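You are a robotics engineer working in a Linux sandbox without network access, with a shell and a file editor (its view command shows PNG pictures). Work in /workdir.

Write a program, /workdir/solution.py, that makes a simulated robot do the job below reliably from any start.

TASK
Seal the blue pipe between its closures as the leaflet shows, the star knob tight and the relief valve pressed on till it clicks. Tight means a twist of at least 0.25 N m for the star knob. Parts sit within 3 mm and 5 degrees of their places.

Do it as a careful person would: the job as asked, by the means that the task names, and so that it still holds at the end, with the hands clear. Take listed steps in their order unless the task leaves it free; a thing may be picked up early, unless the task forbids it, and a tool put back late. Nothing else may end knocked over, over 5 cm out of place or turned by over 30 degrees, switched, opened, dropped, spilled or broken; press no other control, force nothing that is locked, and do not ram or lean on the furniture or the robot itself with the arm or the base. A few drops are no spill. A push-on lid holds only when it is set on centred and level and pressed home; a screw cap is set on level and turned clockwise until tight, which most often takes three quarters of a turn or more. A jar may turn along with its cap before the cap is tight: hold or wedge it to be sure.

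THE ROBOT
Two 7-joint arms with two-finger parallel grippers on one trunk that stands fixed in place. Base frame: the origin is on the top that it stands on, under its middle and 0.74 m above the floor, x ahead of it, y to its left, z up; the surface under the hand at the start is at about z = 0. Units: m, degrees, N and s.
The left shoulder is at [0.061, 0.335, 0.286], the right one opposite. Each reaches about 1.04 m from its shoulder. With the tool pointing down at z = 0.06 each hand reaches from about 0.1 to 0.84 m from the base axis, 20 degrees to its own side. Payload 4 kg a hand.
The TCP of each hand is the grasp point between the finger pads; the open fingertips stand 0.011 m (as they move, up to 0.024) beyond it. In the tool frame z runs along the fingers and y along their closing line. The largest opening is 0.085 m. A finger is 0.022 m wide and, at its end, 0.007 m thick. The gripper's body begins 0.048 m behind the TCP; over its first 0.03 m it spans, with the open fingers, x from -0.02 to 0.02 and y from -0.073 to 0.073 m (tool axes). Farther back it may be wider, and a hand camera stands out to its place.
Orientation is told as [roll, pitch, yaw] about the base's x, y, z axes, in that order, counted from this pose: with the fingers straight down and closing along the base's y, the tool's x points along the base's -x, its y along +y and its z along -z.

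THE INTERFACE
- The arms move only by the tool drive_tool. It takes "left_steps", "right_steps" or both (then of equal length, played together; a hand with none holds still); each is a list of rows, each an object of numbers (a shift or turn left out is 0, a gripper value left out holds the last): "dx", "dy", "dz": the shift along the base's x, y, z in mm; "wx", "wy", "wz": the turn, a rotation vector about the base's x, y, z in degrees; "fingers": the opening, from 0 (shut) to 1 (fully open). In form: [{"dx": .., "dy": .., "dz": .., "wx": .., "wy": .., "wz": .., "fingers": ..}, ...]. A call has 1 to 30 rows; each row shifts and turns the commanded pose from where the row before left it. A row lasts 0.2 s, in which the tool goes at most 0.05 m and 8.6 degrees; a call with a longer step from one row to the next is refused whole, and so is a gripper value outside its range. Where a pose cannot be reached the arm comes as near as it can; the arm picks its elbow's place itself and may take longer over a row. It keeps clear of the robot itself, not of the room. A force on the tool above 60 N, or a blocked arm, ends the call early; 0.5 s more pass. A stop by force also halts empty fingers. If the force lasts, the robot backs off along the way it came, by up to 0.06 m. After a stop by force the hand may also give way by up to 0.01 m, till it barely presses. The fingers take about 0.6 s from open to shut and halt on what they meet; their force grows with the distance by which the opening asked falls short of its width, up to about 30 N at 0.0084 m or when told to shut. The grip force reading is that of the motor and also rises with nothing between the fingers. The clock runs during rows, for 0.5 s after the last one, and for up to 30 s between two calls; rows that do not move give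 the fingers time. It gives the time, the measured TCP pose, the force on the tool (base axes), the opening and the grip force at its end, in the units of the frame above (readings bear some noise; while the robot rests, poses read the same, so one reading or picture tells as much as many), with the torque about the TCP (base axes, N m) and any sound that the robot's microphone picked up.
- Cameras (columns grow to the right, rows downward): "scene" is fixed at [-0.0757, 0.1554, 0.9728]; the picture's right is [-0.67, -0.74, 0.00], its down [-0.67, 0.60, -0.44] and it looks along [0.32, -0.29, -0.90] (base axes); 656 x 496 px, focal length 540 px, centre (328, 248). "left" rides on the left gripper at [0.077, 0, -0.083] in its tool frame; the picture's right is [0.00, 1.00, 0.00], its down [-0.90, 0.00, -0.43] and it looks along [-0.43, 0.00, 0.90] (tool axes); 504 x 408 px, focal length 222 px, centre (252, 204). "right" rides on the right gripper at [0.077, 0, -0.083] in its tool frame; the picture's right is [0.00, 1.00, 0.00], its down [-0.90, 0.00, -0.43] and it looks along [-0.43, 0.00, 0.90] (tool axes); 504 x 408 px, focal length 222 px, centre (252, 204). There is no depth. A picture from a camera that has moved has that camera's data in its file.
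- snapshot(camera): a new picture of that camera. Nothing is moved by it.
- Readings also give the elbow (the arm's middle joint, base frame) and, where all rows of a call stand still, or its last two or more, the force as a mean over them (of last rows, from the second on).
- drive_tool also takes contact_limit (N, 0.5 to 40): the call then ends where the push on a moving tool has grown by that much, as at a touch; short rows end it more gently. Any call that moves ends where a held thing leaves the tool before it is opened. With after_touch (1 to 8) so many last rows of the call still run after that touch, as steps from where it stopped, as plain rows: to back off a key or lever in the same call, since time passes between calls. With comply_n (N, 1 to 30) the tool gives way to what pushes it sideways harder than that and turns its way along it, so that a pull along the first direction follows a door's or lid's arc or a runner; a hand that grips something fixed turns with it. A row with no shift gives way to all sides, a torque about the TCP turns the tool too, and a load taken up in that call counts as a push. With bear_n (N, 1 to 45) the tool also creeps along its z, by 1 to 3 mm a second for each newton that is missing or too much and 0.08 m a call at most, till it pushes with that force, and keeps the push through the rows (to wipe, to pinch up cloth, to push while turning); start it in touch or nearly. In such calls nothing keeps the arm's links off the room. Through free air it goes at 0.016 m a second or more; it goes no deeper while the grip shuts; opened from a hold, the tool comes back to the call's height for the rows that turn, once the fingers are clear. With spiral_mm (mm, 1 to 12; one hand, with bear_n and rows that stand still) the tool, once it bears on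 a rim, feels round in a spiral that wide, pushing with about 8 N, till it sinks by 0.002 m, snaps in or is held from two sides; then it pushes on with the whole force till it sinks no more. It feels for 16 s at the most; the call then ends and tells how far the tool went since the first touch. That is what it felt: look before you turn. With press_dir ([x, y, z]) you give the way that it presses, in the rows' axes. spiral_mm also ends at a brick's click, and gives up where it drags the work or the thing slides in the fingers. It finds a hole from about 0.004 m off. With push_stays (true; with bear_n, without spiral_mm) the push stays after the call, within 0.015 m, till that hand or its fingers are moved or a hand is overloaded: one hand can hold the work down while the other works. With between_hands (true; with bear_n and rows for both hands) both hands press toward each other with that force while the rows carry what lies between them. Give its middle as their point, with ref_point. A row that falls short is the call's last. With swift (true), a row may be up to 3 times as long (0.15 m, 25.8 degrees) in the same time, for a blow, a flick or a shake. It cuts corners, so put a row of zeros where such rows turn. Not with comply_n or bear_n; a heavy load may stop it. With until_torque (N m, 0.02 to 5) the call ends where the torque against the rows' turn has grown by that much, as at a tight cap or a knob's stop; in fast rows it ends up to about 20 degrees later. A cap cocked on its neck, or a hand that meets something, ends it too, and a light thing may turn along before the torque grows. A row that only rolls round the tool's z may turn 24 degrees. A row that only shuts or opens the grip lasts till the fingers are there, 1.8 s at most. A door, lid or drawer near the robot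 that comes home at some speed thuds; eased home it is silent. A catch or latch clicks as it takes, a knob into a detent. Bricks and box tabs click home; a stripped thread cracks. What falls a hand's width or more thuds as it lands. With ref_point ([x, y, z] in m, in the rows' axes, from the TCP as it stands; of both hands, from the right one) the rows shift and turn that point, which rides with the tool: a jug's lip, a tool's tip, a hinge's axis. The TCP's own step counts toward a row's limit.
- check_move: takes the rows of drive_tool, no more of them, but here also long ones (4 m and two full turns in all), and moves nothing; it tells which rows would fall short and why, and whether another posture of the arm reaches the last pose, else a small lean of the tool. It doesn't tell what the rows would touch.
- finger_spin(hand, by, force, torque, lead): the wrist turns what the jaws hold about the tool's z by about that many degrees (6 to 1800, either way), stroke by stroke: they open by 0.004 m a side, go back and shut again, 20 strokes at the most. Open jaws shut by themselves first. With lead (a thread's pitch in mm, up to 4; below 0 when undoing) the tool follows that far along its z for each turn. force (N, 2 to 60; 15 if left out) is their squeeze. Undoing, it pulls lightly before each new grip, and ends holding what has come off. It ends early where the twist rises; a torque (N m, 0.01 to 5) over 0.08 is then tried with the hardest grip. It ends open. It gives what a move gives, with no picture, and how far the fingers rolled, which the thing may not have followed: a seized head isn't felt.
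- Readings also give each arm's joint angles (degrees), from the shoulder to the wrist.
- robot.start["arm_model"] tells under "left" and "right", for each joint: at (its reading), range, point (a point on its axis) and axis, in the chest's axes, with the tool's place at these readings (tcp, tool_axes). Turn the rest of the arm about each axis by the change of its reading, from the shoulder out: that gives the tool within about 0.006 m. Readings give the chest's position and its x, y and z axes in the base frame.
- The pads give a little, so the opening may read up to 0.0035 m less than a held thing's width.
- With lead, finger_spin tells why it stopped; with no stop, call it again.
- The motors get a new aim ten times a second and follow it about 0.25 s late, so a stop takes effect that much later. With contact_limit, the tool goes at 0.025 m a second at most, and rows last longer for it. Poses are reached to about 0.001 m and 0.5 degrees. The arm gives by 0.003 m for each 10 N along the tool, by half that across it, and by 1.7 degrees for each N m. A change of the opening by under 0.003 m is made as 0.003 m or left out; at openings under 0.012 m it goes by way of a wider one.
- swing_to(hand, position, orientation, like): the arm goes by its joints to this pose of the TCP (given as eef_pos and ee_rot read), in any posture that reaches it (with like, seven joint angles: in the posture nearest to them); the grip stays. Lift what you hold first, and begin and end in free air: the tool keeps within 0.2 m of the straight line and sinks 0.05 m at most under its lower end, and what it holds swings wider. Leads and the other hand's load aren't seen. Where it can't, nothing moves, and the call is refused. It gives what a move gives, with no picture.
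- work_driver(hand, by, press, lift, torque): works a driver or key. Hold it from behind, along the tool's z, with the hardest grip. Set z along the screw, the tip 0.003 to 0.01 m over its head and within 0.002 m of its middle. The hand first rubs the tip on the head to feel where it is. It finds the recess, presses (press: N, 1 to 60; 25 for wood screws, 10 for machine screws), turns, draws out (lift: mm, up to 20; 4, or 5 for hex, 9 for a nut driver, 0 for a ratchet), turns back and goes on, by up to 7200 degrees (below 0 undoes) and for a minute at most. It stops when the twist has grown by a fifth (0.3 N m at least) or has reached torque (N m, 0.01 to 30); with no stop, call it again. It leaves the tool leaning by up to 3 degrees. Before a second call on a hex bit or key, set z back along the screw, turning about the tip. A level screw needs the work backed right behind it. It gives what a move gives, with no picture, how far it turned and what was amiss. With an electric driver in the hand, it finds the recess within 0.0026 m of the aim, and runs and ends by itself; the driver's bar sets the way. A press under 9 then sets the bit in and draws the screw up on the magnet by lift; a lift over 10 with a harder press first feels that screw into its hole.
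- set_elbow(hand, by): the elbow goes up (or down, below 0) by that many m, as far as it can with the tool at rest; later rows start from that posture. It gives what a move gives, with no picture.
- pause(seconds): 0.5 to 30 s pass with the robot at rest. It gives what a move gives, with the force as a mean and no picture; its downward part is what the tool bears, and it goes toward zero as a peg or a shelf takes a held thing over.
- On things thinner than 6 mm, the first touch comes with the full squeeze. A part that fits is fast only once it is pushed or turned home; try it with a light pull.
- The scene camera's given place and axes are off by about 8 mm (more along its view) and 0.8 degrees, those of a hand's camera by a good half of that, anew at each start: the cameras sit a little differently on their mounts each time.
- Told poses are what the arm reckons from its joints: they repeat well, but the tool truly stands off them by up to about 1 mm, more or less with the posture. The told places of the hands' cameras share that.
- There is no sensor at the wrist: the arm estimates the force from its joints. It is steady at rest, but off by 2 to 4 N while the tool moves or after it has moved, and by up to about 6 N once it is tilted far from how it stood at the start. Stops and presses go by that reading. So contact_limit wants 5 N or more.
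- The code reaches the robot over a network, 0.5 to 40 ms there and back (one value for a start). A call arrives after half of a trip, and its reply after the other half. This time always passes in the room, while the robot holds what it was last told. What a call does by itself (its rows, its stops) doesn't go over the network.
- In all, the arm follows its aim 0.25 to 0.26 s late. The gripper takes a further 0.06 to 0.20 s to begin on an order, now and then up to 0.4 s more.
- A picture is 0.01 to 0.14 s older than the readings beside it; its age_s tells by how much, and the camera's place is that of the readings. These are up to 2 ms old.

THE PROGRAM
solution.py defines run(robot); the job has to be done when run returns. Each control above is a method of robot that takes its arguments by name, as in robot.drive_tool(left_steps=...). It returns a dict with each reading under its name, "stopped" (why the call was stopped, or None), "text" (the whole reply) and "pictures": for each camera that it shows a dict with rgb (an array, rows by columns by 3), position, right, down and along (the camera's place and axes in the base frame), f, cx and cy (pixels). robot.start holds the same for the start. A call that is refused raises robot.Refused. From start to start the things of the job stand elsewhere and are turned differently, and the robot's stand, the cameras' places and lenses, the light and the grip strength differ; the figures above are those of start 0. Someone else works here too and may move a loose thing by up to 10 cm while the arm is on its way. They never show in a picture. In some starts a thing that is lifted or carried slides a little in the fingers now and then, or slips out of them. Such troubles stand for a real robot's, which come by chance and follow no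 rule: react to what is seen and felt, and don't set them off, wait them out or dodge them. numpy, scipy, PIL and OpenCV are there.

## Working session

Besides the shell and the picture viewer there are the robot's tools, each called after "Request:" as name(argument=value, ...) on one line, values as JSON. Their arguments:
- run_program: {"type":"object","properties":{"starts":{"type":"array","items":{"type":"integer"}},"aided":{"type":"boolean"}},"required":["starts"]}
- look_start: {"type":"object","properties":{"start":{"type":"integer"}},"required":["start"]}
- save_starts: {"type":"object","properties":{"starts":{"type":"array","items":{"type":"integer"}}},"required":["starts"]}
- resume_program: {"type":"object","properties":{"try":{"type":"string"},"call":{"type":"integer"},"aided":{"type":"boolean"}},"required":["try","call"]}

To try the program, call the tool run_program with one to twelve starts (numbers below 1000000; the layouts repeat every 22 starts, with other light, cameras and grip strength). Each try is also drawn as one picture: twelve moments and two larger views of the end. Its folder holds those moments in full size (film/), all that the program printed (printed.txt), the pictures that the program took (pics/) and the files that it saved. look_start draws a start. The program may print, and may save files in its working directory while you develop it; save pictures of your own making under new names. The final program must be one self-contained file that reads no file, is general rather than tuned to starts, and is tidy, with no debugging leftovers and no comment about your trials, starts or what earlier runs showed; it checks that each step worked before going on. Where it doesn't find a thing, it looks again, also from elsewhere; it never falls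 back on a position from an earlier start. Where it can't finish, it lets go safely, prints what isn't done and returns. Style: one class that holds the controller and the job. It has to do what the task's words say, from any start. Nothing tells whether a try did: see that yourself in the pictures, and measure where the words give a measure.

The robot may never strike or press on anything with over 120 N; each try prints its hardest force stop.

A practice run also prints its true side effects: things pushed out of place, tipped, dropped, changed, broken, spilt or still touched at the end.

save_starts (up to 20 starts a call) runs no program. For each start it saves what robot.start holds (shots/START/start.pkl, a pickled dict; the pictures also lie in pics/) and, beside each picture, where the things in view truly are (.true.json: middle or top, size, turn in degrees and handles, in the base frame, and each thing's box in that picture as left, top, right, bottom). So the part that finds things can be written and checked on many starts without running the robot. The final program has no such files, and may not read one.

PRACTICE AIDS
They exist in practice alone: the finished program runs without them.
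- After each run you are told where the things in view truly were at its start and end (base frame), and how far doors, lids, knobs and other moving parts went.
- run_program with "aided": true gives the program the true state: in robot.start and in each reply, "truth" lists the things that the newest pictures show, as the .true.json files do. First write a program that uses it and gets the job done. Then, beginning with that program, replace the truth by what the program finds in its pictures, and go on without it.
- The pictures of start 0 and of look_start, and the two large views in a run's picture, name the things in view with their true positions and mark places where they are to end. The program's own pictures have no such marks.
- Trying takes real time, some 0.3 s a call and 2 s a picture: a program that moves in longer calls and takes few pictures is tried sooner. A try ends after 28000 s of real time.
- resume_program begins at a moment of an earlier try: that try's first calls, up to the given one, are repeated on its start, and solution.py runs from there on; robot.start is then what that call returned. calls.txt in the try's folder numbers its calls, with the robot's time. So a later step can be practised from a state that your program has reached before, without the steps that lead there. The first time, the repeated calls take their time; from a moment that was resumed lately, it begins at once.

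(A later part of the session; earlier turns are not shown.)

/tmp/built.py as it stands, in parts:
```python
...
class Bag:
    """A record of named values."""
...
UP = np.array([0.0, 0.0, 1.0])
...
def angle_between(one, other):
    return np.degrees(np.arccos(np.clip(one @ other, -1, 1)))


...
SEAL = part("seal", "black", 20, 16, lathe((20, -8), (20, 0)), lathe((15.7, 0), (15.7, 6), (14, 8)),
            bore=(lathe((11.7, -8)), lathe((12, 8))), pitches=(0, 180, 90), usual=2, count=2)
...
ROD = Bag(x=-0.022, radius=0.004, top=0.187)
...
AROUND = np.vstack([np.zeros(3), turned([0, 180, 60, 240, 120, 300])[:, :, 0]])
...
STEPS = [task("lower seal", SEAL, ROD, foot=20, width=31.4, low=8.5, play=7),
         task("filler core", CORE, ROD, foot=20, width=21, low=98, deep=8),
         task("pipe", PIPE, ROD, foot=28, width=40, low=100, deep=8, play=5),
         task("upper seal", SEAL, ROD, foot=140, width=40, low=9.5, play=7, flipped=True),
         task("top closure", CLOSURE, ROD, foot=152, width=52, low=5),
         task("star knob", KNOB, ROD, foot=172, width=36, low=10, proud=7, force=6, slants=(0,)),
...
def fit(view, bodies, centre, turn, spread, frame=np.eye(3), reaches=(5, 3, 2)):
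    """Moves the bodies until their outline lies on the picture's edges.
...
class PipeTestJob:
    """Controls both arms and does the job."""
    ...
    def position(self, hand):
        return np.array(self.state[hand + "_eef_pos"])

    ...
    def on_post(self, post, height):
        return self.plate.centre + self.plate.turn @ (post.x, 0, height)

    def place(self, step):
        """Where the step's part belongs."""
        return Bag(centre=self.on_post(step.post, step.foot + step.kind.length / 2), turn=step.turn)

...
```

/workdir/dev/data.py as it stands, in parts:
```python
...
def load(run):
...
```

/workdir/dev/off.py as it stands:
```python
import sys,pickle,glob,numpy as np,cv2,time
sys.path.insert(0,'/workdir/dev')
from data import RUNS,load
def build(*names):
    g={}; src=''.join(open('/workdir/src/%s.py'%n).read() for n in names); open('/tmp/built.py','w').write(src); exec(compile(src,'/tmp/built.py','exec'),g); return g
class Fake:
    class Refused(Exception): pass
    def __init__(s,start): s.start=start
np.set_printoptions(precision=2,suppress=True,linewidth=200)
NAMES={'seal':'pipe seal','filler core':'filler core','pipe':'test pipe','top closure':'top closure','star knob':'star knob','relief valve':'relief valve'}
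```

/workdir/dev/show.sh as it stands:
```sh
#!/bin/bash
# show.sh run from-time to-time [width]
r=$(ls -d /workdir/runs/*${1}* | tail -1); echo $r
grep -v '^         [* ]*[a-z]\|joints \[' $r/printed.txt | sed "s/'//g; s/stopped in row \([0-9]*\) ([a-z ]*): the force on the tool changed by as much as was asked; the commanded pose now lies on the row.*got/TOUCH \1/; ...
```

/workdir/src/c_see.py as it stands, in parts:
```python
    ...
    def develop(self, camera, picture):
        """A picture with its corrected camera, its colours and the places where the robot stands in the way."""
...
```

```bash
cd /workdir; grep -h "RESULT\|Setback\|STEP" runs/033*/printed.txt | cut -c1-420 | head -70
```

```text
STEP lower seal 5.3
RESULT  spiral 15.7s [ 0.4 -1.  -2.2] stopped in row 2 (right hand): it sank and bears again, or is held from two sides; the commanded pose is now the measured one ["right joints allow a turn about the tool's z of: [160.0, -300.0]", 'the right tool went since the first touch: [0.0002, -0.0008, -0.0019]', 'stopped in row 2 (right hand): it sank and bears again, or is held from two sides; the commanded pose is now the 
RESULT spiral10 (1.5, 0) foot 21.6 None ([([0.189, 0.047, 0.028], 0)], [[0.189, 0.069]]) seen 20.9
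RESULT  spiral 17.2s [-1.1 -0.3 -1.2] None ["right joints allow a turn about the tool's z of: [160.0, -300.0]", 'the right tool went since the first touch: [-0.0013, -0.0004, -0.0012]']
RESULT spiral10 (-1.5, 0) foot 21.4 None ([([0.189, 0.046, 0.028], 0)], [[0.189, 0.069]]) seen 20.6
RESULT  spiral 15.5s [-1.8  2.5 -3.6] stopped in row 2 (right hand): it sank and bears again, or is held from two sides; the commanded pose is now the measured one ["right joints allow a turn about the tool's z of: [160.0, -300.0]", 'the right tool went since the first touch: [-0.0013, 0.0021, -0.003]', 'stopped in row 2 (right hand): it sank and bears again, or is held from two sides; the commanded pose is now the m
RESULT spiral10 (0, 1.5) foot 22.7 None ([([0.189, 0.047, 0.028], 0)], [[0.189, 0.069]]) seen 20.8
RESULT  spiral 13.3s [ 0.3 -1.7 -3. ] stopped in row 2 (right hand): it sank and bears again, or is held from two sides; the commanded pose is now the measured one ["right joints allow a turn about the tool's z of: [160.0, -300.0]", 'the right tool went since the first touch: [0.0001, -0.0018, -0.0028]', 'stopped in row 2 (right hand): it sank and bears again, or is held from two sides; the commanded pose is now the 
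RESULT spiral10 (0, -1.5) foot 22.3 None ([([0.189, 0.046, 0.028], 0)], [[0.189, 0.069]]) seen 20.8
RESULT  spiral 17.1s [-0.3  0.7 -2.1] None ["right joints allow a turn about the tool's z of: [160.0, -290.0]", 'the right tool went since the first touch: [0.0002, 0.0005, -0.0001]']
RESULT spiral10 (2.5, 0) foot 21.1 None ([([0.188, 0.047, 0.028], 0)], [[0.189, 0.069]]) seen 20.9
RESULT  spiral 11.5s [-3.   2.4 -2.2] stopped in row 2 (right hand): it sank and bears again, or is held from two sides; the commanded pose is now the measured one ["right joints allow a turn about the tool's z of: [160.0, -290.0]", 'the right tool went since the first touch: [-0.0028, 0.0024, -0.0022]', 'stopped in row 2 (right hand): it sank and bears again, or is held from two sides; the commanded pose is now the 
RESULT spiral10 (0, 2.5) foot 23.0 None ([([0.188, 0.047, 0.028], 0)], [[0.189, 0.069]]) seen 20.6
RESULT  spiral 12.0s [ 1.3 -0.7 -0.4] stopped in row 2 (right hand): it sank and bears again, or is held from two sides; the commanded pose is now the measured one ["right joints allow a turn about the tool's z of: [170.0, -290.0]", 'the right tool went since the first touch: [0.0012, -0.0008, -0.0004]', 'stopped in row 2 (right hand): it sank and bears again, or is held from two sides; the commanded pose is now the 
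RESULT spiral5 (1.5, 0) foot 21.9 None ([([0.189, 0.047, 0.028], 0)], [[0.189, 0.069]]) seen 20.7
RESULT  spiral 17.2s [-0.4  0.8 -1.8] None ["right joints allow a turn about the tool's z of: [170.0, -290.0]", 'the right tool went since the first touch: [-0.0002, 0.0006, -0.0017]']
RESULT spiral5 (-1.5, 0) foot 21.4 None ([([0.189, 0.047, 0.028], 0)], [[0.189, 0.069]]) seen 21.0
RESULT  spiral 8.6s [-0.6  1.2 -1.3] stopped in row 2 (right hand): it sank and bears again, or is held from two sides; the commanded pose is now the measured one ["right joints allow a turn about the tool's z of: [170.0, -290.0]", 'the right tool went since the first touch: [-0.0006, 0.0009, -0.0011]', 'stopped in row 2 (right hand): it sank and bears again, or is held from two sides; the commanded pose is now the m
RESULT spiral5 (0, 1.5) foot 22.0 None ([([0.19, 0.047, 0.03], 5)], [[0.189, 0.069]]) seen 21.1
RESULT  spiral 9.5s [ 0.9 -0.3 -3. ] stopped in row 2 (right hand): it sank and bears again, or is held from two sides; the commanded pose is now the measured one ["right joints allow a turn about the tool's z of: [170.0, -290.0]", 'the right tool went since the first touch: [0.0006, -0.0003, -0.003]', 'stopped in row 2 (right hand): it sank and bears again, or is held from two sides; the commanded pose is now the me
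RESULT spiral5 (0, -1.5) foot 23.5 None ([([0.189, 0.048, 0.028], 0)], [[0.189, 0.069]]) seen 20.7
RESULT  spiral 7.5s [ 3.2  0.4 -0.9] stopped in row 2 (right hand): it sank and bears again, or is held from two sides; the commanded pose is now the measured one ["right joints allow a turn about the tool's z of: [170.0, -280.0]", 'the right tool went since the first touch: [0.0028, 0.0004, -0.0006]', 'stopped in row 2 (right hand): it sank and bears again, or is held from two sides; the commanded pose is now the me
RESULT spiral5 (2.5, 0) foot 22.8 None ([([0.189, 0.048, 0.028], 0)], [[0.189, 0.069]]) seen 21.0
RESULT  spiral 7.2s [-0.6  1.5 -3.5] stopped in row 2 (right hand): it sank and bears again, or is held from two sides; the commanded pose is now the measured one ["right joints allow a turn about the tool's z of: [170.0, -280.0]", 'the right tool went since the first touch: [-0.0005, 0.0012, -0.0035]', 'stopped in row 2 (right hand): it sank and bears again, or is held from two sides; the commanded pose is now the m
RESULT spiral5 (0, 2.5) foot 23.4 None ([([0.189, 0.046, 0.028], 0)], [[0.189, 0.069]]) seen 20.8
STEP lower seal 5.0
Setback: the seal slipped out of the hand
STEP lower seal 42.0
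RESULT  spiral 6.9s [ 2.1 -2.  -0.2] stopped in row 2 (right hand): it sank and bears again, or is held from two sides; the commanded pose is now the measured one ["right joints allow a turn about the tool's z of: [160.0, -310.0]", 'the right tool went since the first touch: [0.0024, -0.0022, 0.0]', 'stopped in row 2 (right hand): it sank and bears again, or is held from two sides; the commanded pose is now the measu
RESULT spiral10 (1.5, 0) foot 21.9 None ([([0.185, 0.058, 0.028], 0)], [[0.179, 0.08]]) seen 20.9
RESULT  spiral 9.4s [-1.6  1.2 -1.4] stopped in row 2 (right hand): it sank and bears again, or is held from two sides; the commanded pose is now the measured one ["right joints allow a turn about the tool's z of: [160.0, -310.0]", 'the right tool went since the first touch: [-0.0024, 0.0004, -0.0006]', 'stopped in row 2 (right hand): it sank and bears again, or is held from two sides; the commanded pose is now the m
RESULT spiral10 (-1.5, 0) foot 22.6 None ([([0.187, 0.057, 0.03], 7)], [[0.179, 0.08]]) seen 21.0
Setback: the grip on the seal failed
STEP lower seal 131.6
STEP filler core 131.6
RESULT  spiral 11.4s [ -1.2  -2.4 -16.2] stopped in row 2 (right hand): it sank and bears again, or is held from two sides; the commanded pose is now the measured one ["right joints allow a turn about the tool's z of: [140.0, -330.0]", 'the right tool went since the first touch: [-0.0012, -0.0026, -0.0002]', 'stopped in row 2 (right hand): it sank and bears again, or is held from two sides; the commanded pose is now 
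RESULT spiral10 (1.5, 0) foot 36.0 None ([([0.184, 0.056, 0.028], 0)], [[0.178, 0.077]]) seen 20.0
RESULT  spiral 10.4s [-0.1 -0.8 -0.1] stopped in row 2 (right hand): it sank and bears again, or is held from two sides; the commanded pose is now the measured one ["right joints allow a turn about the tool's z of: [140.0, -330.0]", 'the right tool went since the first touch: [-0.0002, -0.0008, -0.0003]', 'stopped in row 2 (right hand): it sank and bears again, or is held from two sides; the commanded pose is now the
RESULT spiral10 (-1.5, 0) foot 20.2 None ([([0.184, 0.056, 0.028], 0)], [[0.178, 0.077]]) seen 19.6
RESULT  spiral 12.0s [ 0.   0.2 -0.4] stopped in row 2 (right hand): it sank and bears again, or is held from two sides; the commanded pose is now the measured one ["right joints allow a turn about the tool's z of: [140.0, -330.0]", 'the right tool went since the first touch: [-0.0002, 0.0002, -0.0003]', 'stopped in row 2 (right hand): it sank and bears again, or is held from two sides; the commanded pose is now the 
RESULT spiral10 (0, 1.5) foot 19.3 None ([([0.184, 0.056, 0.028], 0)], [[0.178, 0.077]]) seen 20.0
RESULT  spiral 8.3s [-1.1  0.   0.1] stopped in row 2 (right hand): it sank and bears again, or is held from two sides; the commanded pose is now the measured one ["right joints allow a turn about the tool's z of: [140.0, -330.0]", 'the right tool went since the first touch: [-0.0013, 0.0004, 0.0001]', 'stopped in row 2 (right hand): it sank and bears again, or is held from two sides; the commanded pose is now the me
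RESULT spiral10 (0, -1.5) foot 19.6 None ([([0.184, 0.056, 0.028], 0)], [[0.178, 0.077]]) seen 21.6
RESULT  spiral 17.1s [-2.7 -1.   0. ] None ["right joints allow a turn about the tool's z of: [140.0, -330.0]", 'the right tool went since the first touch: [-0.0027, -0.001, 0.0]']
RESULT spiral10 (2.5, 0) foot 19.3 None ([([0.184, 0.056, 0.028], 0)], [[0.178, 0.077]]) seen 28.8
RESULT  spiral 17.3s [ 0.3 -2.3 -0.3] None ["right joints allow a turn about the tool's z of: [140.0, -330.0]", 'the right tool went since the first touch: [0.0002, -0.0022, -0.0004]']
RESULT spiral10 (0, 2.5) foot 19.5 None ([([0.185, 0.055, 0.028], 0)], [[0.18, 0.076]]) seen 29.1
RESULT  spiral 17.1s [-0.4 -0.7  0. ] None ["right joints allow a turn about the tool's z of: [130.0, -330.0]", 'the right tool went since the first touch: [-0.0006, -0.0008, 0.0]']
RESULT spiral5 (1.5, 0) foot 19.8 None ([([0.184, 0.054, 0.028], 0)], [[0.179, 0.076]]) seen 19.8
RESULT  spiral 17.2s [ 0.  -1.  -0.1] None ["right joints allow a turn about the tool's z of: [130.0, -330.0]", 'the right tool went since the first touch: [-0.0001, -0.001, -0.0002]']
RESULT spiral5 (-1.5, 0) foot 19.5 None ([([0.184, 0.054, 0.028], 0)], [[0.179, 0.075]]) seen 21.2
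RESULT  spiral 17.1s [-0.7 -0.4 -0.3] None ["right joints allow a turn about the tool's z of: [130.0, -340.0]", 'the right tool went since the first touch: [-0.0006, -0.0003, -0.0002]']
RESULT spiral5 (0, 1.5) foot 19.4 None ([([0.184, 0.054, 0.028], 0)], [[0.179, 0.075]]) seen 20.6
RESULT  spiral 16.9s [ 0.  -1.8 -0.2] None ["right joints allow a turn about the tool's z of: [130.0, -340.0]", 'the right tool went since the first touch: [0.0003, -0.0014, -0.0001]']
RESULT spiral5 (0, -1.5) foot 19.5 None ([([0.184, 0.054, 0.028], 0)], [[0.179, 0.075]]) seen 20.8
RESULT  spiral 17.0s [-0.2 -0.2 -0.1] None ["right joints allow a turn about the tool's z of: [130.0, -340.0]", 'the right tool went since the first touch: [-0.0002, -0.0003, 0.0]']
RESULT spiral5 (2.5, 0) foot 19.0 None ([([0.184, 0.054, 0.028], 0)], [[0.178, 0.075]]) seen 20.9
RESULT  spiral 17.2s [-1.  -1.1 -0.2] None ["right joints allow a turn about the tool's z of: [130.0, -340.0]", 'the right tool went since the first touch: [-0.001, -0.0013, -0.0002]']
RESULT spiral5 (0, 2.5) foot 21.0 None ([([0.183, 0.053, 0.028], 0)], [[0.178, 0.075]]) seen 22.2
```

```bash
cd /workdir; dev/show.sh 033_start23 98 133 250 | cut -c1-250
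```

```text
/workdir/runs/033_start23
 98.2 r drive 1x{fingers: 0.51} -> [192.3 53.4 55.8] [-0.8, -38.9, 151.1] F [-3.1, -0.4, -2.5] w 43.5 0.1 
 LOOK 16 right 0.2s plate q0.70 s0.61 u3.9 [178.4 80.8] yaw103.7 e[-0.6 0.8 -0.5]
 LOOK 17 right 0.2s plate q0.70 s0.61 u3.9 [178.4 80.8] yaw103.7 e[-0.6 0.8 -0.5]
 SEAT lower seal foot 20.9 (rest 20.0, home 20.0) q0.64 s1.00 [-0.5 0.1] tilt 4 e[-1.6 1.3 0.9]
RESULT spiral10 (1.5, 0) foot 21.9 None ([([0.185, 0.058, 0.028], 0)], [[0.179, 0.08]]) seen 20.9
 99.5 r drive 1x{fingers: 0.58} -> [192.3 53.5 55.8] [-0.8, -38.9, 151.1] F [-3.1, -0.3, -2.4] w 49.5 0.1 
 LOOK 18 right 0.2s plate q0.69 s0.60 u3.9 [178.5 80.7] yaw103.8 e[-0.5 0.7 -0.5]
 SEAT lower seal foot 19.6 (rest 20.0, home 20.0) q0.70 s1.00 [-2.9 1.5] tilt 7 e[-4. 2.6 -0.4]
 101.5 r drive 6x{dx: -0.72, dy: 0.54, dz: 4.56, wx: -0.16, wy: -0.08} {contact_limit: 8} -> [188. 55.9 83. ] [0.2, -38.2, 150.4] F [-1.8, -1.7, -2.4] w 49.5 0.0 
 LOOK 19 right 0.1s plate q0.76 s0.79 u2.1 [178.4 80.7] yaw103.6 e[-0.6 0.7 -0.5]
 SEAT lower seal foot 18.9 (rest 20.0, home 20.0) q0.79 s0.90 [-1.6 0.5] tilt 7 e[-3. 1.9 -1.1]
 103.7 r drive 7x{dx: 0.13, dy: 0.01, dz: -4.37, wx: 0.01, wy: -0.04, wz: 0.01} {contact_limit: 8} -> [189.1 56.2 52.4] [-0.2, -38.0, 150.7] F [-2.8, -0.4, -2.4] w 49.5 0.0 
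 105.1 r drive 1x{fingers: 0.29} -> [189.4 56.2 53.7] [-0.2, -37.6, 150.7] F [-2.5, -0.9, 1.3] w 30.5 19.6 
 106.4 r drive 4x{dz: 3.75} -> [188.8 55.8 68.2] [-0.1, -37.6, 150.6] F [-2.0, -1.1, -2.9] w 30.5 27.0 
 LOOK 20 right 0.3s plate q0.71 s0.64 u2.9 [178.1 80.7] yaw103.6 e[-0.9 0.7 -0.5] | HELD q[0.78, 0.83, 0.83, 0.23, 0.85, 0.85, 0.66] s0.84 d[ 0.1 -0. -0. ] r[-0.2 0.1 0.1] e[-3.3 1.9 -0.7] T1 now e[-3.4 1.9 -0.6] T1
 107.5 r drive 1x{dx: 3.41, dy: -1.34, dz: -0.06, wx: 0.13, wy: 0.39} -> [192.7 55.2 67.8] [0.2, -38.3, 150.4] F [-2.5, -0.3, -2.7] w 30.5 26.3 
 108.2 r drive 1x{dx: -0.49, dy: -0.74, dz: 0.34, wx: -0.01, wy: -0.34, wz: 0.02} -> [191.7 54.4 68.4] [-0.4, -38.0, 150.8] F [-2.1, 0.8, -1.9] w 30.5 26.8 
 109.7 r drive 6x{dx: 0.09, dy: 0.01, dz: -4.27, wx: -0.05, wy: 0.03} {contact_limit: 10} -> [191.9 53.6 57.4] [-0.3, -38.0, 150.9] F [-1.9, -0.1, -2.2] w 30.5 26.9 ["TOUCH 5"]
 foot 22.6 (rest 20.0)
 119.1 r drive 2x{} {bear_n: 10, spiral_mm: 3, press_dir: [0, 0, -1]} -> [190.3 54.8 56. ] [-1.5, -37.3, 152.0] F [-2.6, 0.1, -2.3] w 30.5 26.7 [the right tool went since the first touch: [-0.0024, 0.0004, -0.0006], stopped in row 2 (right hand): it 
RESULT spiral 9.4s [-1.6 1.2 -1.4] stopped in row 2 (right hand): it sank and bears again, or is held from two sides; the commanded pose is now the measured one ["right joints allow a turn about the tools z of: [160.0, -310.0]", the right tool went s
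 120.2 r drive 1x{fingers: 0.51} -> [190.3 54.8 55.9] [-1.5, -37.3, 152.0] F [-2.3, -0.2, -2.7] w 43.5 0.0 
 LOOK 21 right 0.2s plate q0.72 s0.61 u3.6 [178.5 80.7] yaw103.8 e[-0.5 0.7 -0.5]
 LOOK 22 right 0.2s plate q0.72 s0.61 u3.6 [178.5 80.7] yaw103.8 e[-0.5 0.7 -0.5]
 SEAT lower seal foot 21.0 (rest 20.0, home 20.0) q0.60 s1.00 [0. 0.] tilt 4 e[-3.4 2.4 -1. ] T7
RESULT spiral10 (-1.5, 0) foot 22.6 None ([([0.187, 0.057, 0.03], 7)], [[0.179, 0.08]]) seen 21.0
 121.6 r drive 1x{fingers: 0.58} -> [190.3 54.8 55.9] [-1.5, -37.3, 152.0] F [-2.3, -0.2, -2.6] w 49.5 0.1 
 LOOK 23 right 0.2s plate q0.70 s0.59 u3.6 [178.5 80.6] yaw103.8 e[-0.5 0.6 -0.5]
 SEAT lower seal foot 21.6 (rest 20.0, home 20.0) q0.82 s1.00 [ 1.8 -0.9] tilt 8 e[-1.7 1.4 -0.4] T7
 123.6 r drive 6x{dx: 0.34, dy: -0.03, dz: 4.87, wx: -0.12, wy: 0.2} {contact_limit: 8} -> [192.9 54.6 85.5] [0.0, -37.9, 151.0] F [-1.1, -0.7, -2.5] w 49.5 0.1 
 LOOK 24 right 0.1s plate q0.78 s0.80 u2.1 [178.2 80.8] yaw103.7 e[-0.8 0.8 -0.5]
 SEAT lower seal foot 20.1 (rest 20.0, home 20.0) q0.77 s0.90 [ 0.1 -0.2] tilt 8 e[-3.5 2.3 -1.9] T7
 125.8 r drive 7x{dx: -0.34, dy: 0.11, dz: -4.55, wx: 0.01, wy: 0.01, wz: 0.01} {contact_limit: 8} -> [190.4 55.5 53. ] [0.1, -38.0, 150.9] F [-2.0, -1.4, -2.2] w 49.5 0.0 
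 127.0 r drive 1x{fingers: 0.29} -> [190.4 55.4 53.2] [0.1, -38.0, 150.9] F [-1.7, -1.4, -1.6] w 38.5 27.6 
 127.9 r drive 1x{fingers: 0.58} -> [190.4 55.4 53.2] [0.1, -38.0, 150.9] F [-2.0, -1.4, -2.1] w 49.3 0.2 
Setback: the grip on the seal failed
 128.8 r drive 1x{fingers: 0.68} -> [190.4 55.4 53.1] [0.1, -38.0, 150.9] F [-2.0, -1.4, -2.1] w 58.5 0.0 
 131.6 r drive 11x{dz: 18.41} -> [190.6 54.6 255.7] [0.0, -37.9, 151.0] F [-1.6, -0.1, -2.3] w 58.5 0.0 
 LOOK 25 scene 1.1s plate q0.62 s0.98 u25.3 [197.4 96.2] yaw103.4 e[18.4 16.2 -0.5]
STEP lower seal 131.6
STEP filler core 131.6
 PLAN filler core [266.3 327.5 65. ] right cost 1.46 pick 0.09 drop 0.35 tilt 30 slant 30 [ 63.5 45.7 -0. 79.3 -33.7 36.6 -114.3]
```

```bash
cd /workdir/dev; cat replay.py; cat q7.py; cat q6.py
```

```text
from off import *
def replay(run,upto=None,g=None):
    L=pickle.load(open(run+'/log.pkl','rb')); fs=sorted(glob.glob(run+'/pics/*.png'))
    fs=[run+'/pics/000_%s.png'%c for c in('scene','left','right')]+[f for f in fs if '/000_' not in f]
    assert len(fs)==len(L['log']),(len(fs),len(L['log']))
    job=g['PipeTestJob'](Fake(L['start'])); Bag=g['Bag']
    for e,f in zip(L['log'],fs):
        e['file']=f; e['pic']['rgb']=cv2.imread(f)[...,::-1].copy(); job.state=e['state']; job.seated=g['STEPS'][:e['seated']]
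        h=e['held']
        job.held=h and Bag(hand=h['hand'],centre=h['centre'],turn=h['turn'],step=g['STEPS'][e['seated']],kind=g['STEPS'][e['seated']].kind,width=job.width(h['hand']))
        if h: job.loose=[t for t in job.loose if not(t.kind is job.held.kind and np.linalg.norm((t.centre-job.position(h['hand']))[:2])<.04)]
        v=job.look(e['cam'],e['pic'])
        yield job,e,v
        if e['n']==upto: return
# plate fit statistics in replays
from replay import *
import copy
g=build('a_head','b_robot','c_see','d_move','e_job'); globals().update(g)
rows=[]
for run in sys.argv[2:]:
  for run in sorted(glob.glob('/workdir/runs/'+run)):
    out=[]
    for job,e,v in replay(run,None,g):
        if e['seated']>int(sys.argv[1]) or (e['seated']==int(sys.argv[1]) and e['held']): break
        T=[x for x in e['truth'] or [] if x['name']=='bottom closure']
        if T and e['cam']!='scene' and job.plate and np.linalg.norm((job.position(e['cam'])-job.on_post(ROD,0))[:2])<.03:
            err=1000*(job.plate.centre[:2]-T[0]['centre'][:2])
            out.append('%d z%.0f %s e%.1f,%.1f'%(e['n'],1000*job.position(e['cam'])[2],'q%.2f u%.1f'%(v.plate.quality,1000*v.plate.error) if v.plate else 'NO',*err))
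    print(run.split('/')[-1],' | '.join(out),flush=True)
import pickle,glob,sys,numpy as np
for r in sorted(glob.glob('/workdir/runs/02[1-9]_*'))+sorted(glob.glob('/workdir/runs/03[2-9]_*')) if len(sys.argv)<2 else sorted(glob.glob('/workdir/runs/'+sys.argv[1])):
    try: L=pickle.load(open(r+'/log.pkl','rb'))['log']
    except Exception: continue
    out={}; rod=None
    for e in L:
        T=e['truth'] or []
        for x in T:
            if x['name']=='bottom closure':
                a=np.radians(x['yaw']); rod=np.array(x['centre'][:2])-.022*np.array([np.cos(a),np.sin(a)])
        if rod is None or e['held']: continue
        for x in T:
            c=np.array(x['centre'])
            if np.linalg.norm(c[:2]-rod)<.012 and x['name']!='bottom closure':
                nm=x['name'].split()[-1]+('U' if c[2]>.1 and 'seal' in x['name'] else '')
                t=x.get('tilt',0); t=min(t,180-t)
                out.setdefault(nm,{})[e['seated']]='%d:%.0f/z%.0f/T%d'%(e['seated'],1000*np.linalg.norm(c[:2]-rod),1000*c[2],t)
    print(r.split('/')[-1]); 
    for k in (sys.argv[2].split(',') if len(sys.argv)>2 else ['seal']): print('     ',k,' '.join(out.get(k,{}).values()))
```

```bash
cd /workdir/dev; cat off.py; cat > q8.py <<'E'
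# lower seal on the plate: fit with and without the lowest 4.5 mm
from off import *
g=build('a_head','b_robot','c_see','d_move','e_job'); globals().update(g)
out=[]
for pat in sys.argv[1:]:
  for run in sorted(glob.glob('/workdir/runs/'+pat)):
    try: L=pickle.load(open(run+'/log.pkl','rb'))
    except Exception: continue
    fs=sorted(glob.glob(run+'/pics/*.png')); fs=[run+'/pics/000_%s.png'%c for c in('scene','left','right')]+[f for f in fs if '/000_' not in f]
    if len(fs)!=len(L['log']): continue
    job=PipeTestJob(Fake(L['start'])); last=None
    for i,(e,f) in enumerate(zip(L['log'],fs)):
        if e['seated']!=1 or e['held'] or e['cam']=='scene' or not e['truth'] or 'mount' not in e or not e['plate']: continue
        job.state=e['state']; hand=e['cam']
        pl=L['log'][min(i+1,len(fs)-1)]['plate'] or e['plate']; job.plate=Bag(centre=pl[0],turn=pl[1])
        if np.linalg.norm(job.position(hand)-job.on_post(ROD,.04))>.07: continue
        T=[x for x in e['truth'] if x['name']=='pipe seal' and x['centre'][2]>.02]; P=[x for x in e['truth'] if x['name']=='bottom closure']
        if not T or not P: continue
        e['pic']['rgb']=cv2.imread(f)[...,::-1].copy()
        m=job.mounts[hand]; m.pictures=[0]*9; m.origin,m.axes=e['mount']
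        v=job.develop(hand,e['pic']); v.like=None
        a=np.radians(P[0]['yaw']); rod=np.array(P[0]['centre'][:2])-.022*np.array([np.cos(a),np.sin(a)])
        out.append(dict(run=run.split('/')[-1],n=e['n'],v=vars(v),place=job.place(STEPS[0]).centre,true=np.array(T[0]['centre']),tilt=T[0]['tilt'],off=np.array(T[0]['centre'][:2])-rod,z=job.position(hand)[2],slant=e['state'][hand+'_ee_rot'][1]))
pickle.dump(out,open('/tmp/seals.pkl','wb')); print(len(out))
E
python3 q8.py '02[1-9]_*' '03[23]_*'
```

```text
import sys,pickle,glob,numpy as np,cv2,time
sys.path.insert(0,'/workdir/dev')
from data import RUNS,load
def build(*names):
    g={}; src=''.join(open('/workdir/src/%s.py'%n).read() for n in names); open('/tmp/built.py','w').write(src); exec(compile(src,'/tmp/built.py','exec'),g); return g
class Fake:
    class Refused(Exception): pass
    def __init__(s,start): s.start=start
np.set_printoptions(precision=2,suppress=True,linewidth=200)
NAMES={'seal':'pipe seal','filler core':'filler core','pipe':'test pipe','top closure':'top closure','star knob':'star knob','relief valve':'relief valve'}
184
```

```bash
cd /workdir/dev; cat > q9.py <<'E'
from off import *
g=build('a_head','b_robot','c_see','d_move','e_job'); globals().update(g)
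D=pickle.load(open('/tmp/seals.pkl','rb'))
old=g['visible']
def vis(view,points): return old(view,points)&(points[...,2]>view.floor)
g['visible']=vis
R=[]
for d in D:
    v=Bag(**d['v']); row=[]
    for floor in (0,.0245):
        v.floor=floor; play=.007; lean=.02+.5*play/.016
        tries=[fit(v,SEAL.bodies,d['place']+a,np.eye(3),[.003,.003,.005,lean,lean,0]) for a in .7*play*AROUND]
        f=max(tries,key=lambda f:f.quality-3*np.linalg.norm(f.centre-d['place']))
        row+=[angle_between(f.turn[:,2],UP),1000*np.linalg.norm((f.centre-d['place'])[:2]-d['off']),1000*(f.centre[2]-d['true'][2]),f.quality]
    R.append([d['tilt'],d['z']*1000,*row])
    print(d['run'],d['n'],'z%.0f s%.0f T%d'%(1000*d['z'],d['slant'],d['tilt']),np.array(row))
R=np.array(R)
for nm,m in (('T0',R[:,0]==0),('T>3',R[:,0]>3)): print(nm,m.sum(),R[m].mean(0),R[m].std(0))
E
python3 q9.py | tail -120
```

```text
032_start12 58 z56 s-45 T5 [ 3.89  2.2   0.02  0.67  4.59  0.38 -0.52  0.82]
032_start12 59 z85 s-38 T5 [ 4.34  0.75 -1.09  0.77  3.07  2.27 -1.85  0.72]
032_start12 61 z55 s-38 T0 [ 6.98  2.44 -0.07  0.71  0.22  0.59 -0.34  0.81]
032_start12 62 z55 s-38 T0 [ 6.92  2.63 -0.16  0.71  0.36  0.89 -0.24  0.8 ]
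032_start12 63 z55 s-38 T0 [ 7.12  1.31  0.31  0.7   0.4   0.8  -0.31  0.8 ]
032_start12 64 z84 s-38 T0 [ 6.93  1.21 -0.63  0.72  2.31  2.48 -1.7   0.72]
032_start12 66 z55 s-38 T4 [3.74 1.72 0.12 0.71 3.36 0.07 0.02 0.8 ]
032_start12 67 z55 s-38 T4 [ 3.47  1.34  0.24  0.7   3.38  0.29 -0.08  0.79]
032_start12 68 z55 s-38 T4 [3.61 1.62 0.19 0.71 3.37 0.16 0.01 0.81]
032_start12 69 z85 s-38 T4 [ 3.37  0.64 -0.26  0.7   2.05  2.44 -1.33  0.71]
032_start12 71 z59 s-38 T8 [ 7.63  0.22 -0.89  0.83  8.02  0.29 -0.86  0.83]
032_start12 72 z59 s-38 T8 [ 7.39  0.48 -1.06  0.82  8.16  0.29 -0.94  0.83]
032_start12 73 z59 s-38 T8 [ 7.57  0.23 -0.81  0.84  8.2   0.37 -0.83  0.84]
032_start12 74 z85 s-38 T8 [ 7.74  0.88 -2.07  0.83  7.25  1.58 -2.1   0.79]
032_start23 11 z57 s-38 T6 [ 0.33  1.06 -0.47  0.7   3.12  1.79 -0.9   0.75]
032_start23 12 z57 s-38 T6 [ 0.17  0.88 -0.42  0.7   4.08  1.07 -0.78  0.75]
032_start23 13 z57 s-38 T6 [ 0.33  0.65  0.23  0.71  4.01  0.96 -0.72  0.75]
032_start23 14 z86 s-38 T6 [ 1.89  2.24  0.35  0.61  3.08  2.07 -1.66  0.73]
032_start23 17 z58 s-33 T4 [ 5.76  2.22 -0.67  0.76  4.58  2.17 -0.77  0.75]
032_start23 18 z58 s-33 T4 [ 5.76  1.91 -0.5   0.75  4.56  2.2  -0.76  0.74]
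032_start23 19 z58 s-33 T4 [ 5.7   2.28 -0.64  0.76  4.62  2.13 -0.69  0.74]
032_start23 20 z85 s-38 T4 [ 6.65  0.38  0.02  0.73  5.65  3.76 -1.72  0.73]
032_start23 23 z55 s-41 T5 [ 5.3   1.31 -0.77  0.76  4.71  1.28 -0.44  0.82]
032_start23 24 z55 s-41 T5 [ 5.36  1.25 -0.75  0.76  5.07  0.85 -0.98  0.81]
032_start23 25 z55 s-41 T5 [ 5.31  1.3  -0.7   0.76  5.11  0.7  -0.9   0.81]
032_start23 26 z85 s-38 T5 [ 5.6   1.14 -1.21  0.81  5.36  0.85 -1.14  0.77]
032_start23 29 z52 s-38 T0 [ 6.85  2.45  0.46  0.73  0.92  0.69 -0.01  0.78]
032_start23 30 z52 s-38 T0 [6.79 2.52 0.35 0.73 0.4  0.5  0.15 0.81]
032_start23 31 z52 s-38 T0 [6.79 2.59 0.49 0.73 0.58 0.65 0.04 0.81]
032_start23 32 z84 s-38 T0 [ 6.78  2.48 -0.92  0.69  3.51  1.42 -0.09  0.65]
032_start23 35 z56 s-38 T0 [ 6.69  1.11  0.44  0.76  1.42  1.74 -0.61  0.77]
032_start23 36 z56 s-38 T0 [ 6.62  1.14  0.43  0.76  1.2   0.8  -0.11  0.76]
032_start23 37 z56 s-38 T0 [ 6.64  1.14  0.42  0.77  1.5   1.75 -0.6   0.77]
032_start23 38 z84 s-38 T0 [ 6.14  0.59  0.11  0.69  2.34  3.59 -1.87  0.73]
032_start23 41 z53 s-38 T0 [ 6.25  2.97 -0.27  0.75  0.84  0.32 -0.18  0.8 ]
032_start23 42 z53 s-38 T0 [ 6.33  2.53 -0.12  0.74  0.59  0.26 -0.23  0.79]
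032_start23 43 z53 s-38 T0 [ 6.29  2.56 -0.11  0.74  0.73  0.41 -0.17  0.8 ]
032_start23 44 z83 s-38 T0 [ 6.4   0.72 -0.29  0.73  3.54  1.36 -1.78  0.66]
032_start23 46 z53 s-38 T0 [ 6.48  2.28 -0.    0.74  0.97  0.14 -0.15  0.8 ]
032_start23 47 z53 s-38 T0 [ 6.45  1.8   0.14  0.74  0.71  0.05 -0.26  0.8 ]
032_start23 48 z53 s-38 T0 [ 6.39  2.53 -0.12  0.75  0.73  0.16 -0.2   0.8 ]
032_start23 49 z83 s-38 T0 [ 5.86  1.8  -0.98  0.74  4.01  0.82 -1.47  0.64]
032_start23 51 z57 s-38 T8 [ 9.14  2.13 -1.34  0.85  9.09  1.16 -0.95  0.87]
032_start23 52 z57 s-38 T8 [ 9.07  2.13 -1.4   0.81  7.99  0.94 -1.08  0.85]
032_start23 53 z57 s-38 T8 [ 9.19  2.08 -1.34  0.84  9.12  1.16 -0.97  0.85]
032_start23 54 z85 s-38 T8 [ 8.38  2.27 -2.05  0.74  8.86  2.63 -2.18  0.72]
032_start23 56 z53 s-48 T5 [ 5.79  1.7  -0.21  0.71  5.07  1.31 -0.57  0.87]
032_start23 57 z53 s-48 T5 [ 5.74  1.7  -0.32  0.71  4.95  1.36 -0.7   0.86]
032_start23 58 z53 s-47 T5 [ 5.79  2.7  -0.37  0.69  4.98  1.36 -0.54  0.84]
032_start23 59 z85 s-38 T5 [ 5.6   1.79 -1.49  0.82  6.71  1.09  0.12  0.75]
032_start23 61 z55 s-38 T4 [ 5.94  2.11 -0.44  0.82  4.02  0.56 -0.14  0.76]
032_start23 62 z55 s-38 T4 [ 6.14  2.09 -0.48  0.82  4.63  0.66 -0.16  0.76]
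032_start23 63 z55 s-38 T4 [ 6.1   2.06 -0.53  0.82  4.17  0.48 -0.21  0.76]
032_start23 64 z85 s-38 T4 [ 6.61  1.17 -0.66  0.74  6.95  3.71 -1.64  0.74]
032_start23 66 z57 s-38 T6 [ 2.73  1.2  -0.02  0.72  4.12  2.16 -0.4   0.75]
032_start23 67 z57 s-38 T6 [ 2.62  1.46 -0.18  0.72  4.15  2.17 -0.46  0.75]
032_start23 68 z57 s-38 T6 [ 2.31  0.97  0.05  0.73  4.01  1.92 -0.35  0.75]
032_start23 69 z85 s-38 T6 [ 3.74  0.52 -0.23  0.6   2.79  2.21 -0.97  0.77]
032_start23 71 z57 s-34 T7 [ 6.72  0.73  0.11  0.83  6.79  1.99 -0.52  0.79]
032_start23 72 z57 s-34 T7 [ 6.58  1.   -0.17  0.83  6.81  0.68  0.02  0.79]
032_start23 73 z57 s-34 T7 [ 6.74  1.08 -0.1   0.83  6.78  2.01 -0.52  0.8 ]
032_start23 74 z85 s-38 T7 [ 8.31  0.67 -0.34  0.81  5.69  2.65 -1.24  0.77]
033_start12 10 z54 s-38 T0 [ 6.84  2.94 -0.15  0.71  0.5   0.5  -0.44  0.81]
033_start12 11 z54 s-38 T0 [ 6.72  2.74 -0.1   0.72  0.53  0.55 -0.52  0.79]
033_start12 12 z54 s-38 T0 [ 6.79  1.86  0.24  0.71  0.46  0.57 -0.45  0.8 ]
033_start12 13 z84 s-38 T0 [ 6.56  1.19 -0.58  0.68  2.33  3.11 -1.76  0.7 ]
033_start12 15 z54 s-37 T0 [ 6.62  2.26 -0.1   0.7   0.69  0.7  -0.24  0.79]
033_start12 16 z54 s-37 T0 [ 6.61  2.4  -0.22  0.71  0.66  0.35 -0.4   0.79]
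033_start12 17 z54 s-37 T0 [ 6.68  2.37 -0.15  0.72  0.85  0.45 -0.28  0.79]
033_start12 18 z81 s-38 T0 [ 6.4   1.62 -0.89  0.71  3.32  2.46 -1.51  0.72]
033_start12 20 z53 s-39 T0 [ 6.64  1.82  0.14  0.71  0.43  0.67 -0.36  0.78]
033_start12 21 z53 s-39 T0 [ 6.58  1.86  0.13  0.7   0.86  1.29 -0.74  0.78]
033_start12 22 z53 s-39 T0 [ 6.55  2.02  0.03  0.71  0.57  0.93 -0.2   0.79]
033_start12 23 z83 s-38 T0 [ 6.45  0.76 -0.2   0.74  2.86  2.57 -1.44  0.73]
033_start12 25 z54 s-39 T0 [ 7.02  2.43  0.05  0.66  0.64  0.81 -0.35  0.79]
033_start12 26 z54 s-39 T0 [ 7.23  1.78  0.23  0.67  0.64  0.81 -0.37  0.79]
033_start12 27 z54 s-39 T0 [ 7.11  1.77  0.31  0.67  0.4   0.81 -0.4   0.8 ]
033_start12 28 z83 s-38 T0 [ 7.33  1.27 -0.65  0.72  4.11  1.2  -1.98  0.66]
033_start12 30 z53 s-38 T0 [ 6.94  0.65  0.28  0.71  0.28  1.29 -0.34  0.77]
033_start12 31 z53 s-38 T0 [ 6.93  0.55  0.33  0.71  0.15  1.24 -0.31  0.78]
033_start12 32 z53 s-38 T0 [ 6.82  0.72  0.27  0.7   0.31  0.11 -0.61  0.77]
033_start12 33 z80 s-38 T0 [ 6.26  0.62 -0.7   0.69  2.64  2.24 -1.66  0.71]
033_start12 35 z55 s-37 T0 [ 6.12  0.91 -0.17  0.74  1.29  0.72 -0.4   0.79]
033_start12 36 z55 s-37 T0 [ 6.32  1.34 -0.35  0.73  0.98  0.74 -0.44  0.79]
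033_start12 37 z55 s-37 T0 [ 6.48  0.81 -0.15  0.74  0.84  0.91 -0.44  0.79]
033_start12 38 z84 s-38 T0 [ 6.74  0.77  0.06  0.7   3.01  1.75 -1.4   0.71]
033_start12 40 z55 s-37 T0 [ 7.07  1.5   0.11  0.73  0.76  0.4  -0.29  0.79]
033_start12 41 z55 s-37 T0 [ 7.01  1.18  0.19  0.71  0.71  0.43 -0.36  0.75]
033_start12 42 z55 s-37 T0 [ 6.97  1.77  0.02  0.71  1.04  0.65 -0.21  0.76]
033_start12 43 z83 s-38 T0 [ 6.14  1.11 -0.52  0.71  3.1   2.81 -1.65  0.71]
033_start12 45 z54 s-39 T0 [ 7.58  1.79  0.28  0.66  0.53  0.57 -0.26  0.78]
033_start12 46 z54 s-39 T0 [ 7.67  2.35  0.03  0.67  0.56  0.54 -0.3   0.79]
033_start12 47 z54 s-39 T0 [ 7.53  2.01  0.13  0.67  0.88  0.69 -0.27  0.78]
033_start12 48 z82 s-38 T0 [ 7.76  1.29 -0.78  0.69  3.28  2.59 -1.75  0.72]
033_start12 50 z55 s-39 T5 [ 6.57  0.3  -0.81  0.85  6.2   0.9  -1.11  0.83]
033_start12 51 z55 s-39 T5 [ 6.61  0.25 -0.64  0.85  5.9   0.33 -0.78  0.83]
033_start12 52 z55 s-39 T5 [ 6.62  0.24 -0.61  0.85  5.22  0.98 -0.67  0.84]
033_start12 53 z85 s-38 T5 [ 7.16  0.14 -0.96  0.73  6.39  1.17 -1.51  0.71]
033_start12 55 z54 s-38 T0 [ 6.98  2.37 -0.09  0.73  1.82  0.51 -0.39  0.78]
033_start12 56 z54 s-38 T0 [ 7.13  2.39 -0.15  0.73  1.89  0.47 -0.43  0.78]
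033_start12 57 z54 s-38 T0 [ 7.03  2.47 -0.09  0.71  0.82  0.48 -0.26  0.78]
033_start12 58 z83 s-38 T0 [ 6.81  0.76 -0.25  0.74  2.87  2.22 -1.39  0.72]
033_start12 60 z55 s-38 T0 [ 6.92  2.35  0.18  0.71  0.8   0.59 -0.19  0.79]
033_start12 61 z55 s-38 T0 [ 6.95  2.89 -0.03  0.71  0.89  0.57 -0.15  0.78]
033_start12 62 z55 s-38 T0 [ 6.82  2.35  0.21  0.72  0.72  0.58 -0.13  0.79]
033_start12 63 z84 s-38 T0 [ 6.41  1.41 -0.63  0.74  2.34  2.68 -1.52  0.74]
033_start12 65 z54 s-38 T0 [ 7.15  2.17  0.06  0.67  0.54  1.05 -0.24  0.78]
033_start12 66 z54 s-38 T0 [ 7.09  2.06 -0.02  0.69  0.71  1.02 -0.33  0.78]
033_start12 67 z54 s-38 T0 [ 7.39  2.37 -0.08  0.66  0.43  1.45 -0.17  0.78]
033_start12 68 z83 s-38 T0 [ 7.25  1.21 -0.77  0.7   2.43  0.98 -1.15  0.72]
033_start23 16 z56 s-39 T0 [ 6.92  2.51  0.25  0.7   0.15  0.61 -0.37  0.8 ]
033_start23 17 z56 s-39 T0 [ 6.93  2.51  0.24  0.71  0.16  0.72 -0.37  0.79]
033_start23 18 z56 s-39 T0 [ 6.68  4.16 -0.38  0.7   0.24  0.64 -0.36  0.79]
033_start23 19 z83 s-38 T0 [ 6.82  2.76 -1.2   0.74  2.38  3.17 -1.82  0.72]
033_start23 21 z56 s-37 T7 [ 7.85  1.19 -0.46  0.81  7.31  1.08 -0.57  0.81]
033_start23 22 z56 s-37 T7 [ 7.93  1.14 -0.47  0.81  7.56  1.03 -0.55  0.81]
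033_start23 23 z56 s-37 T7 [ 7.88  1.17 -0.45  0.82  7.8   0.3  -0.01  0.83]
033_start23 24 z86 s-38 T7 [ 7.82  3.02 -1.93  0.75  8.93  4.03 -2.22  0.72]
T0 110 [ 0.   60.05  6.67  1.89  0.09  0.71  1.24  1.09 -0.46  0.77] [ 0.   12.08  1.    0.92  1.11  0.03  1.    0.86  1.07  0.04]
T>3 74 [ 5.65 62.6   5.38  1.29 -0.51  0.77  5.42  1.38 -0.75  0.79] [ 1.31 12.3   2.38  0.73  0.57  0.07  1.88  0.89  0.57  0.05]
```

```bash
cd /workdir/dev; python3 q9.py | head -48
```

```text
021_start13 13 z54 s-38 T0 [ 5.68  0.57  0.18  0.75  1.54  0.8  -0.47  0.75]
021_start20 12 z54 s-38 T0 [ 7.05  2.97 -0.04  0.69  1.16  0.81 -0.23  0.77]
021_start4 10 z56 s-38 T7 [ 2.3   0.52 -0.09  0.72  3.89  0.47 -0.31  0.73]
021_start6 12 z54 s-38 T0 [ 6.73  1.35  0.12  0.73  0.26  0.68 -0.34  0.79]
021_start9 14 z55 s-38 T0 [6.06 1.03 0.15 0.73 0.32 1.94 0.09 0.8 ]
022_start10 10 z56 s-38 T4 [ 2.86  0.99  0.52  0.71  2.53  2.33 -0.48  0.76]
022_start16 12 z54 s-38 T0 [ 6.59  2.87 -0.38  0.76  0.93  2.88 -1.33  0.76]
022_start17 14 z53 s-45 T0 [ 7.24  0.6   0.71  0.67  1.4   0.61 -0.12  0.77]
022_start18 11 z54 s-38 T0 [ 6.94  1.28  0.08  0.73  0.75  0.69 -0.41  0.8 ]
022_start3 10 z55 s-38 T0 [ 6.59  2.45 -0.2   0.74  0.67  0.48 -0.54  0.79]
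022_start5 11 z53 s-38 T0 [ 7.12  3.54 -0.98  0.7   1.2   1.86 -1.43  0.75]
025_start10 45 z56 s-38 T4 [ 5.78  2.52 -0.61  0.79  5.38  3.14 -1.06  0.76]
026_start23 10 z56 s-38 T0 [ 6.55  2.27  0.1   0.75  0.22  0.25 -0.2   0.79]
026_start24 10 z56 s-45 T5 [ 6.49  2.53 -0.64  0.81  3.42  1.33 -0.81  0.79]
026_start26 12 z55 s-38 T5 [ 1.95  0.73 -0.49  0.7   3.32  0.54 -0.85  0.73]
026_start28 13 z54 s-38 T0 [ 7.11  2.11  0.17  0.71  0.44  0.23 -0.29  0.78]
026_start29 18 z53 s-38 T0 [ 6.41  2.12 -0.37  0.74  0.46  0.63 -0.5   0.77]
026_start30 14 z54 s-38 T0 [ 7.32  4.13 -0.66  0.73  1.07  2.28 -1.05  0.79]
027_start1 12 z52 s55 T0 [3.21 1.52 5.73 0.7  1.75 0.88 2.2  0.71]
027_start1 13 z52 s55 T0 [3.15 1.49 5.72 0.69 3.1  1.4  4.78 0.77]
027_start1 14 z87 s55 T0 [2.05 1.59 7.28 0.74 2.2  1.51 6.91 0.74]
027_start8 13 z54 s-38 T0 [ 0.74  0.68 -0.63  0.65  1.07  1.67 -0.78  0.78]
028_start12 25 z55 s-38 T0 [ 6.47  1.87  0.43  0.72  0.68  0.22 -0.09  0.78]
028_start6 21 z55 s-38 T4 [2.62 1.28 0.73 0.74 2.84 0.86 0.28 0.78]
028_start8 13 z54 s-38 T0 [ 6.81  3.88 -0.42  0.72  0.61  1.37 -0.45  0.81]
029_start12 11 z53 s55 T7 [ 7.24  2.56 -0.34  0.72  7.14  2.39 -1.31  0.75]
029_start23 10 z56 s-38 T4 [ 2.1   1.88  0.44  0.76  2.29  1.7  -0.01  0.78]
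029_start24 10 z53 s-45 T0 [ 7.55  4.16  0.18  0.68  2.32  0.3  -0.03  0.79]
029_start26 12 z55 s-38 T4 [ 3.48  1.28  0.11  0.73  3.4   0.27 -0.15  0.77]
029_start28 13 z85 s-38 T6 [ 6.58  0.92 -0.96  0.83  6.79  1.42  0.36  0.77]
029_start28 16 z53 s-43 T0 [ 7.14  1.96  0.38  0.71  1.76  0.47 -0.11  0.83]
029_start30 14 z55 s-38 T0 [ 7.29  4.83 -0.48  0.74  1.87  4.41 -1.28  0.8 ]
032_start12 11 z56 s-38 T5 [ 1.41  0.27 -0.13  0.75  4.21  0.84 -0.64  0.78]
032_start12 12 z56 s-38 T5 [ 1.37  0.52 -0.35  0.75  4.32  0.87 -0.66  0.76]
032_start12 13 z56 s-38 T5 [ 1.55  0.36 -0.08  0.75  4.19  0.84 -0.64  0.78]
032_start12 14 z86 s-38 T5 [ 1.14  1.05 -1.5   0.68  2.62  1.65 -1.72  0.71]
032_start12 17 z57 s-38 T7 [ 8.02  1.78 -0.43  0.85  7.69  2.02 -0.57  0.84]
032_start12 18 z57 s-38 T7 [ 7.94  1.19 -0.19  0.87  6.93  0.88  0.05  0.86]
032_start12 19 z57 s-38 T7 [ 8.01  1.19 -0.16  0.86  7.65  1.2  -0.25  0.85]
032_start12 20 z86 s-38 T7 [ 8.18  1.2  -0.99  0.76  8.22  1.98 -1.36  0.72]
032_start12 23 z54 s-46 T0 [ 8.47  2.59  0.24  0.7   0.6   0.66 -0.34  0.86]
032_start12 24 z54 s-46 T0 [ 8.48  2.57  0.24  0.7   0.76  0.56 -0.29  0.84]
032_start12 25 z54 s-46 T0 [ 8.67  2.68  0.11  0.69  0.42  0.53 -0.31  0.84]
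032_start12 26 z84 s-38 T0 [ 5.88  1.68 -0.8   0.72  2.    2.78 -1.63  0.71]
032_start12 29 z52 s-38 T0 [ 7.2   3.25 -0.14  0.68  0.84  0.56 -0.45  0.79]
032_start12 30 z52 s-38 T0 [ 7.12  3.24 -0.19  0.68  0.6   0.47 -0.49  0.8 ]
032_start12 31 z52 s-38 T0 [ 7.21  2.54  0.04  0.67  0.82  0.52 -0.49  0.78]
032_start12 32 z84 s-38 T0 [ 7.64  2.35 -1.05  0.69  4.29  1.46 -1.92  0.71]
```

```bash
cd /workdir; grep -h "Setback\|SEAT\|STEP\|PLAN lower" runs/027_start1/printed.txt | head -20 | cut -c1-200; grep -h "PLAN lower" runs/0[2]*/printed.txt | grep -o "slant [0-9]*" | sort | uniq -c; python3 - <<'E'
import cv2,glob,numpy as np
ims=[]
for r,i in (('027_start1',12),('029_start12',11)):
    fs=[f for f in sorted(glob.glob('runs/%s/pics/*.png'%r)) if '/000_' not in f]
    im=cv2.imread(fs[i-1]); ims.append(cv2.resize(im,None,fx=1.5,fy=1.5,interpolation=cv2.INTER_CUBIC))
cv2.imwrite('/tmp/a.png',np.hstack(ims))
E
```

```text
STEP lower seal 10.1
  PLAN lower seal [164.7 233.5   8. ] left cost 3.04 pick 1.17 drop 0.21 tilt 55 slant 35 [  4.8  61.5 -28.1 113.9  11.8  64.4 152.4]
Setback: stopped (left hand): the held thing left the tool; the commanded pose is now the measured one
STEP lower seal 37.7
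      SEAT lower seal foot 25.1 (rest 20.0, home 20.0) q0.67 s1.00 [1.2 0.7] tilt 2  e[1.  1.2 5.1]
      SEAT lower seal foot 25.7 (rest 20.0, home 20.0) q0.69 s1.00 [1.4 0.7] tilt 3  e[1.1 1.2 5.7]
      SEAT lower seal foot 27.3 (rest 20.0, home 20.0) q0.74 s1.00 [1.5 0.7] tilt 2  e[1.4 1.3 7.3]
Setback: the lower seal does not go into its place
STEP lower seal 109.1
Setback: the lower seal does not go into its place
STEP lower seal 192.4
  PLAN lower seal [305.2 172.2   8. ] left cost 2.55 pick 0.68 drop 0.67 tilt 38 slant 38 [  2.4  45.6   0.  118.7 -36.5  49.8 -15.1]
Setback: the lower seal does not go into its place
STEP lower seal 690.6
Setback: the lower seal does not go into its place
STEP lower seal 757.9
  PLAN lower seal [309.1  96.6   8. ] left cost 2.52 pick 0.54 drop 0.67 tilt 38 slant 38 [ 45.4  55.4 -31.  101.4  46.4  74.5   1. ]
Setback: the lower seal does not go into its place
STEP lower seal 981.4
Setback: the lower seal does not go into its place
      2 slant 35
     53 slant 38
      8 slant 45
      2 slant 55
      1 slant 65
```

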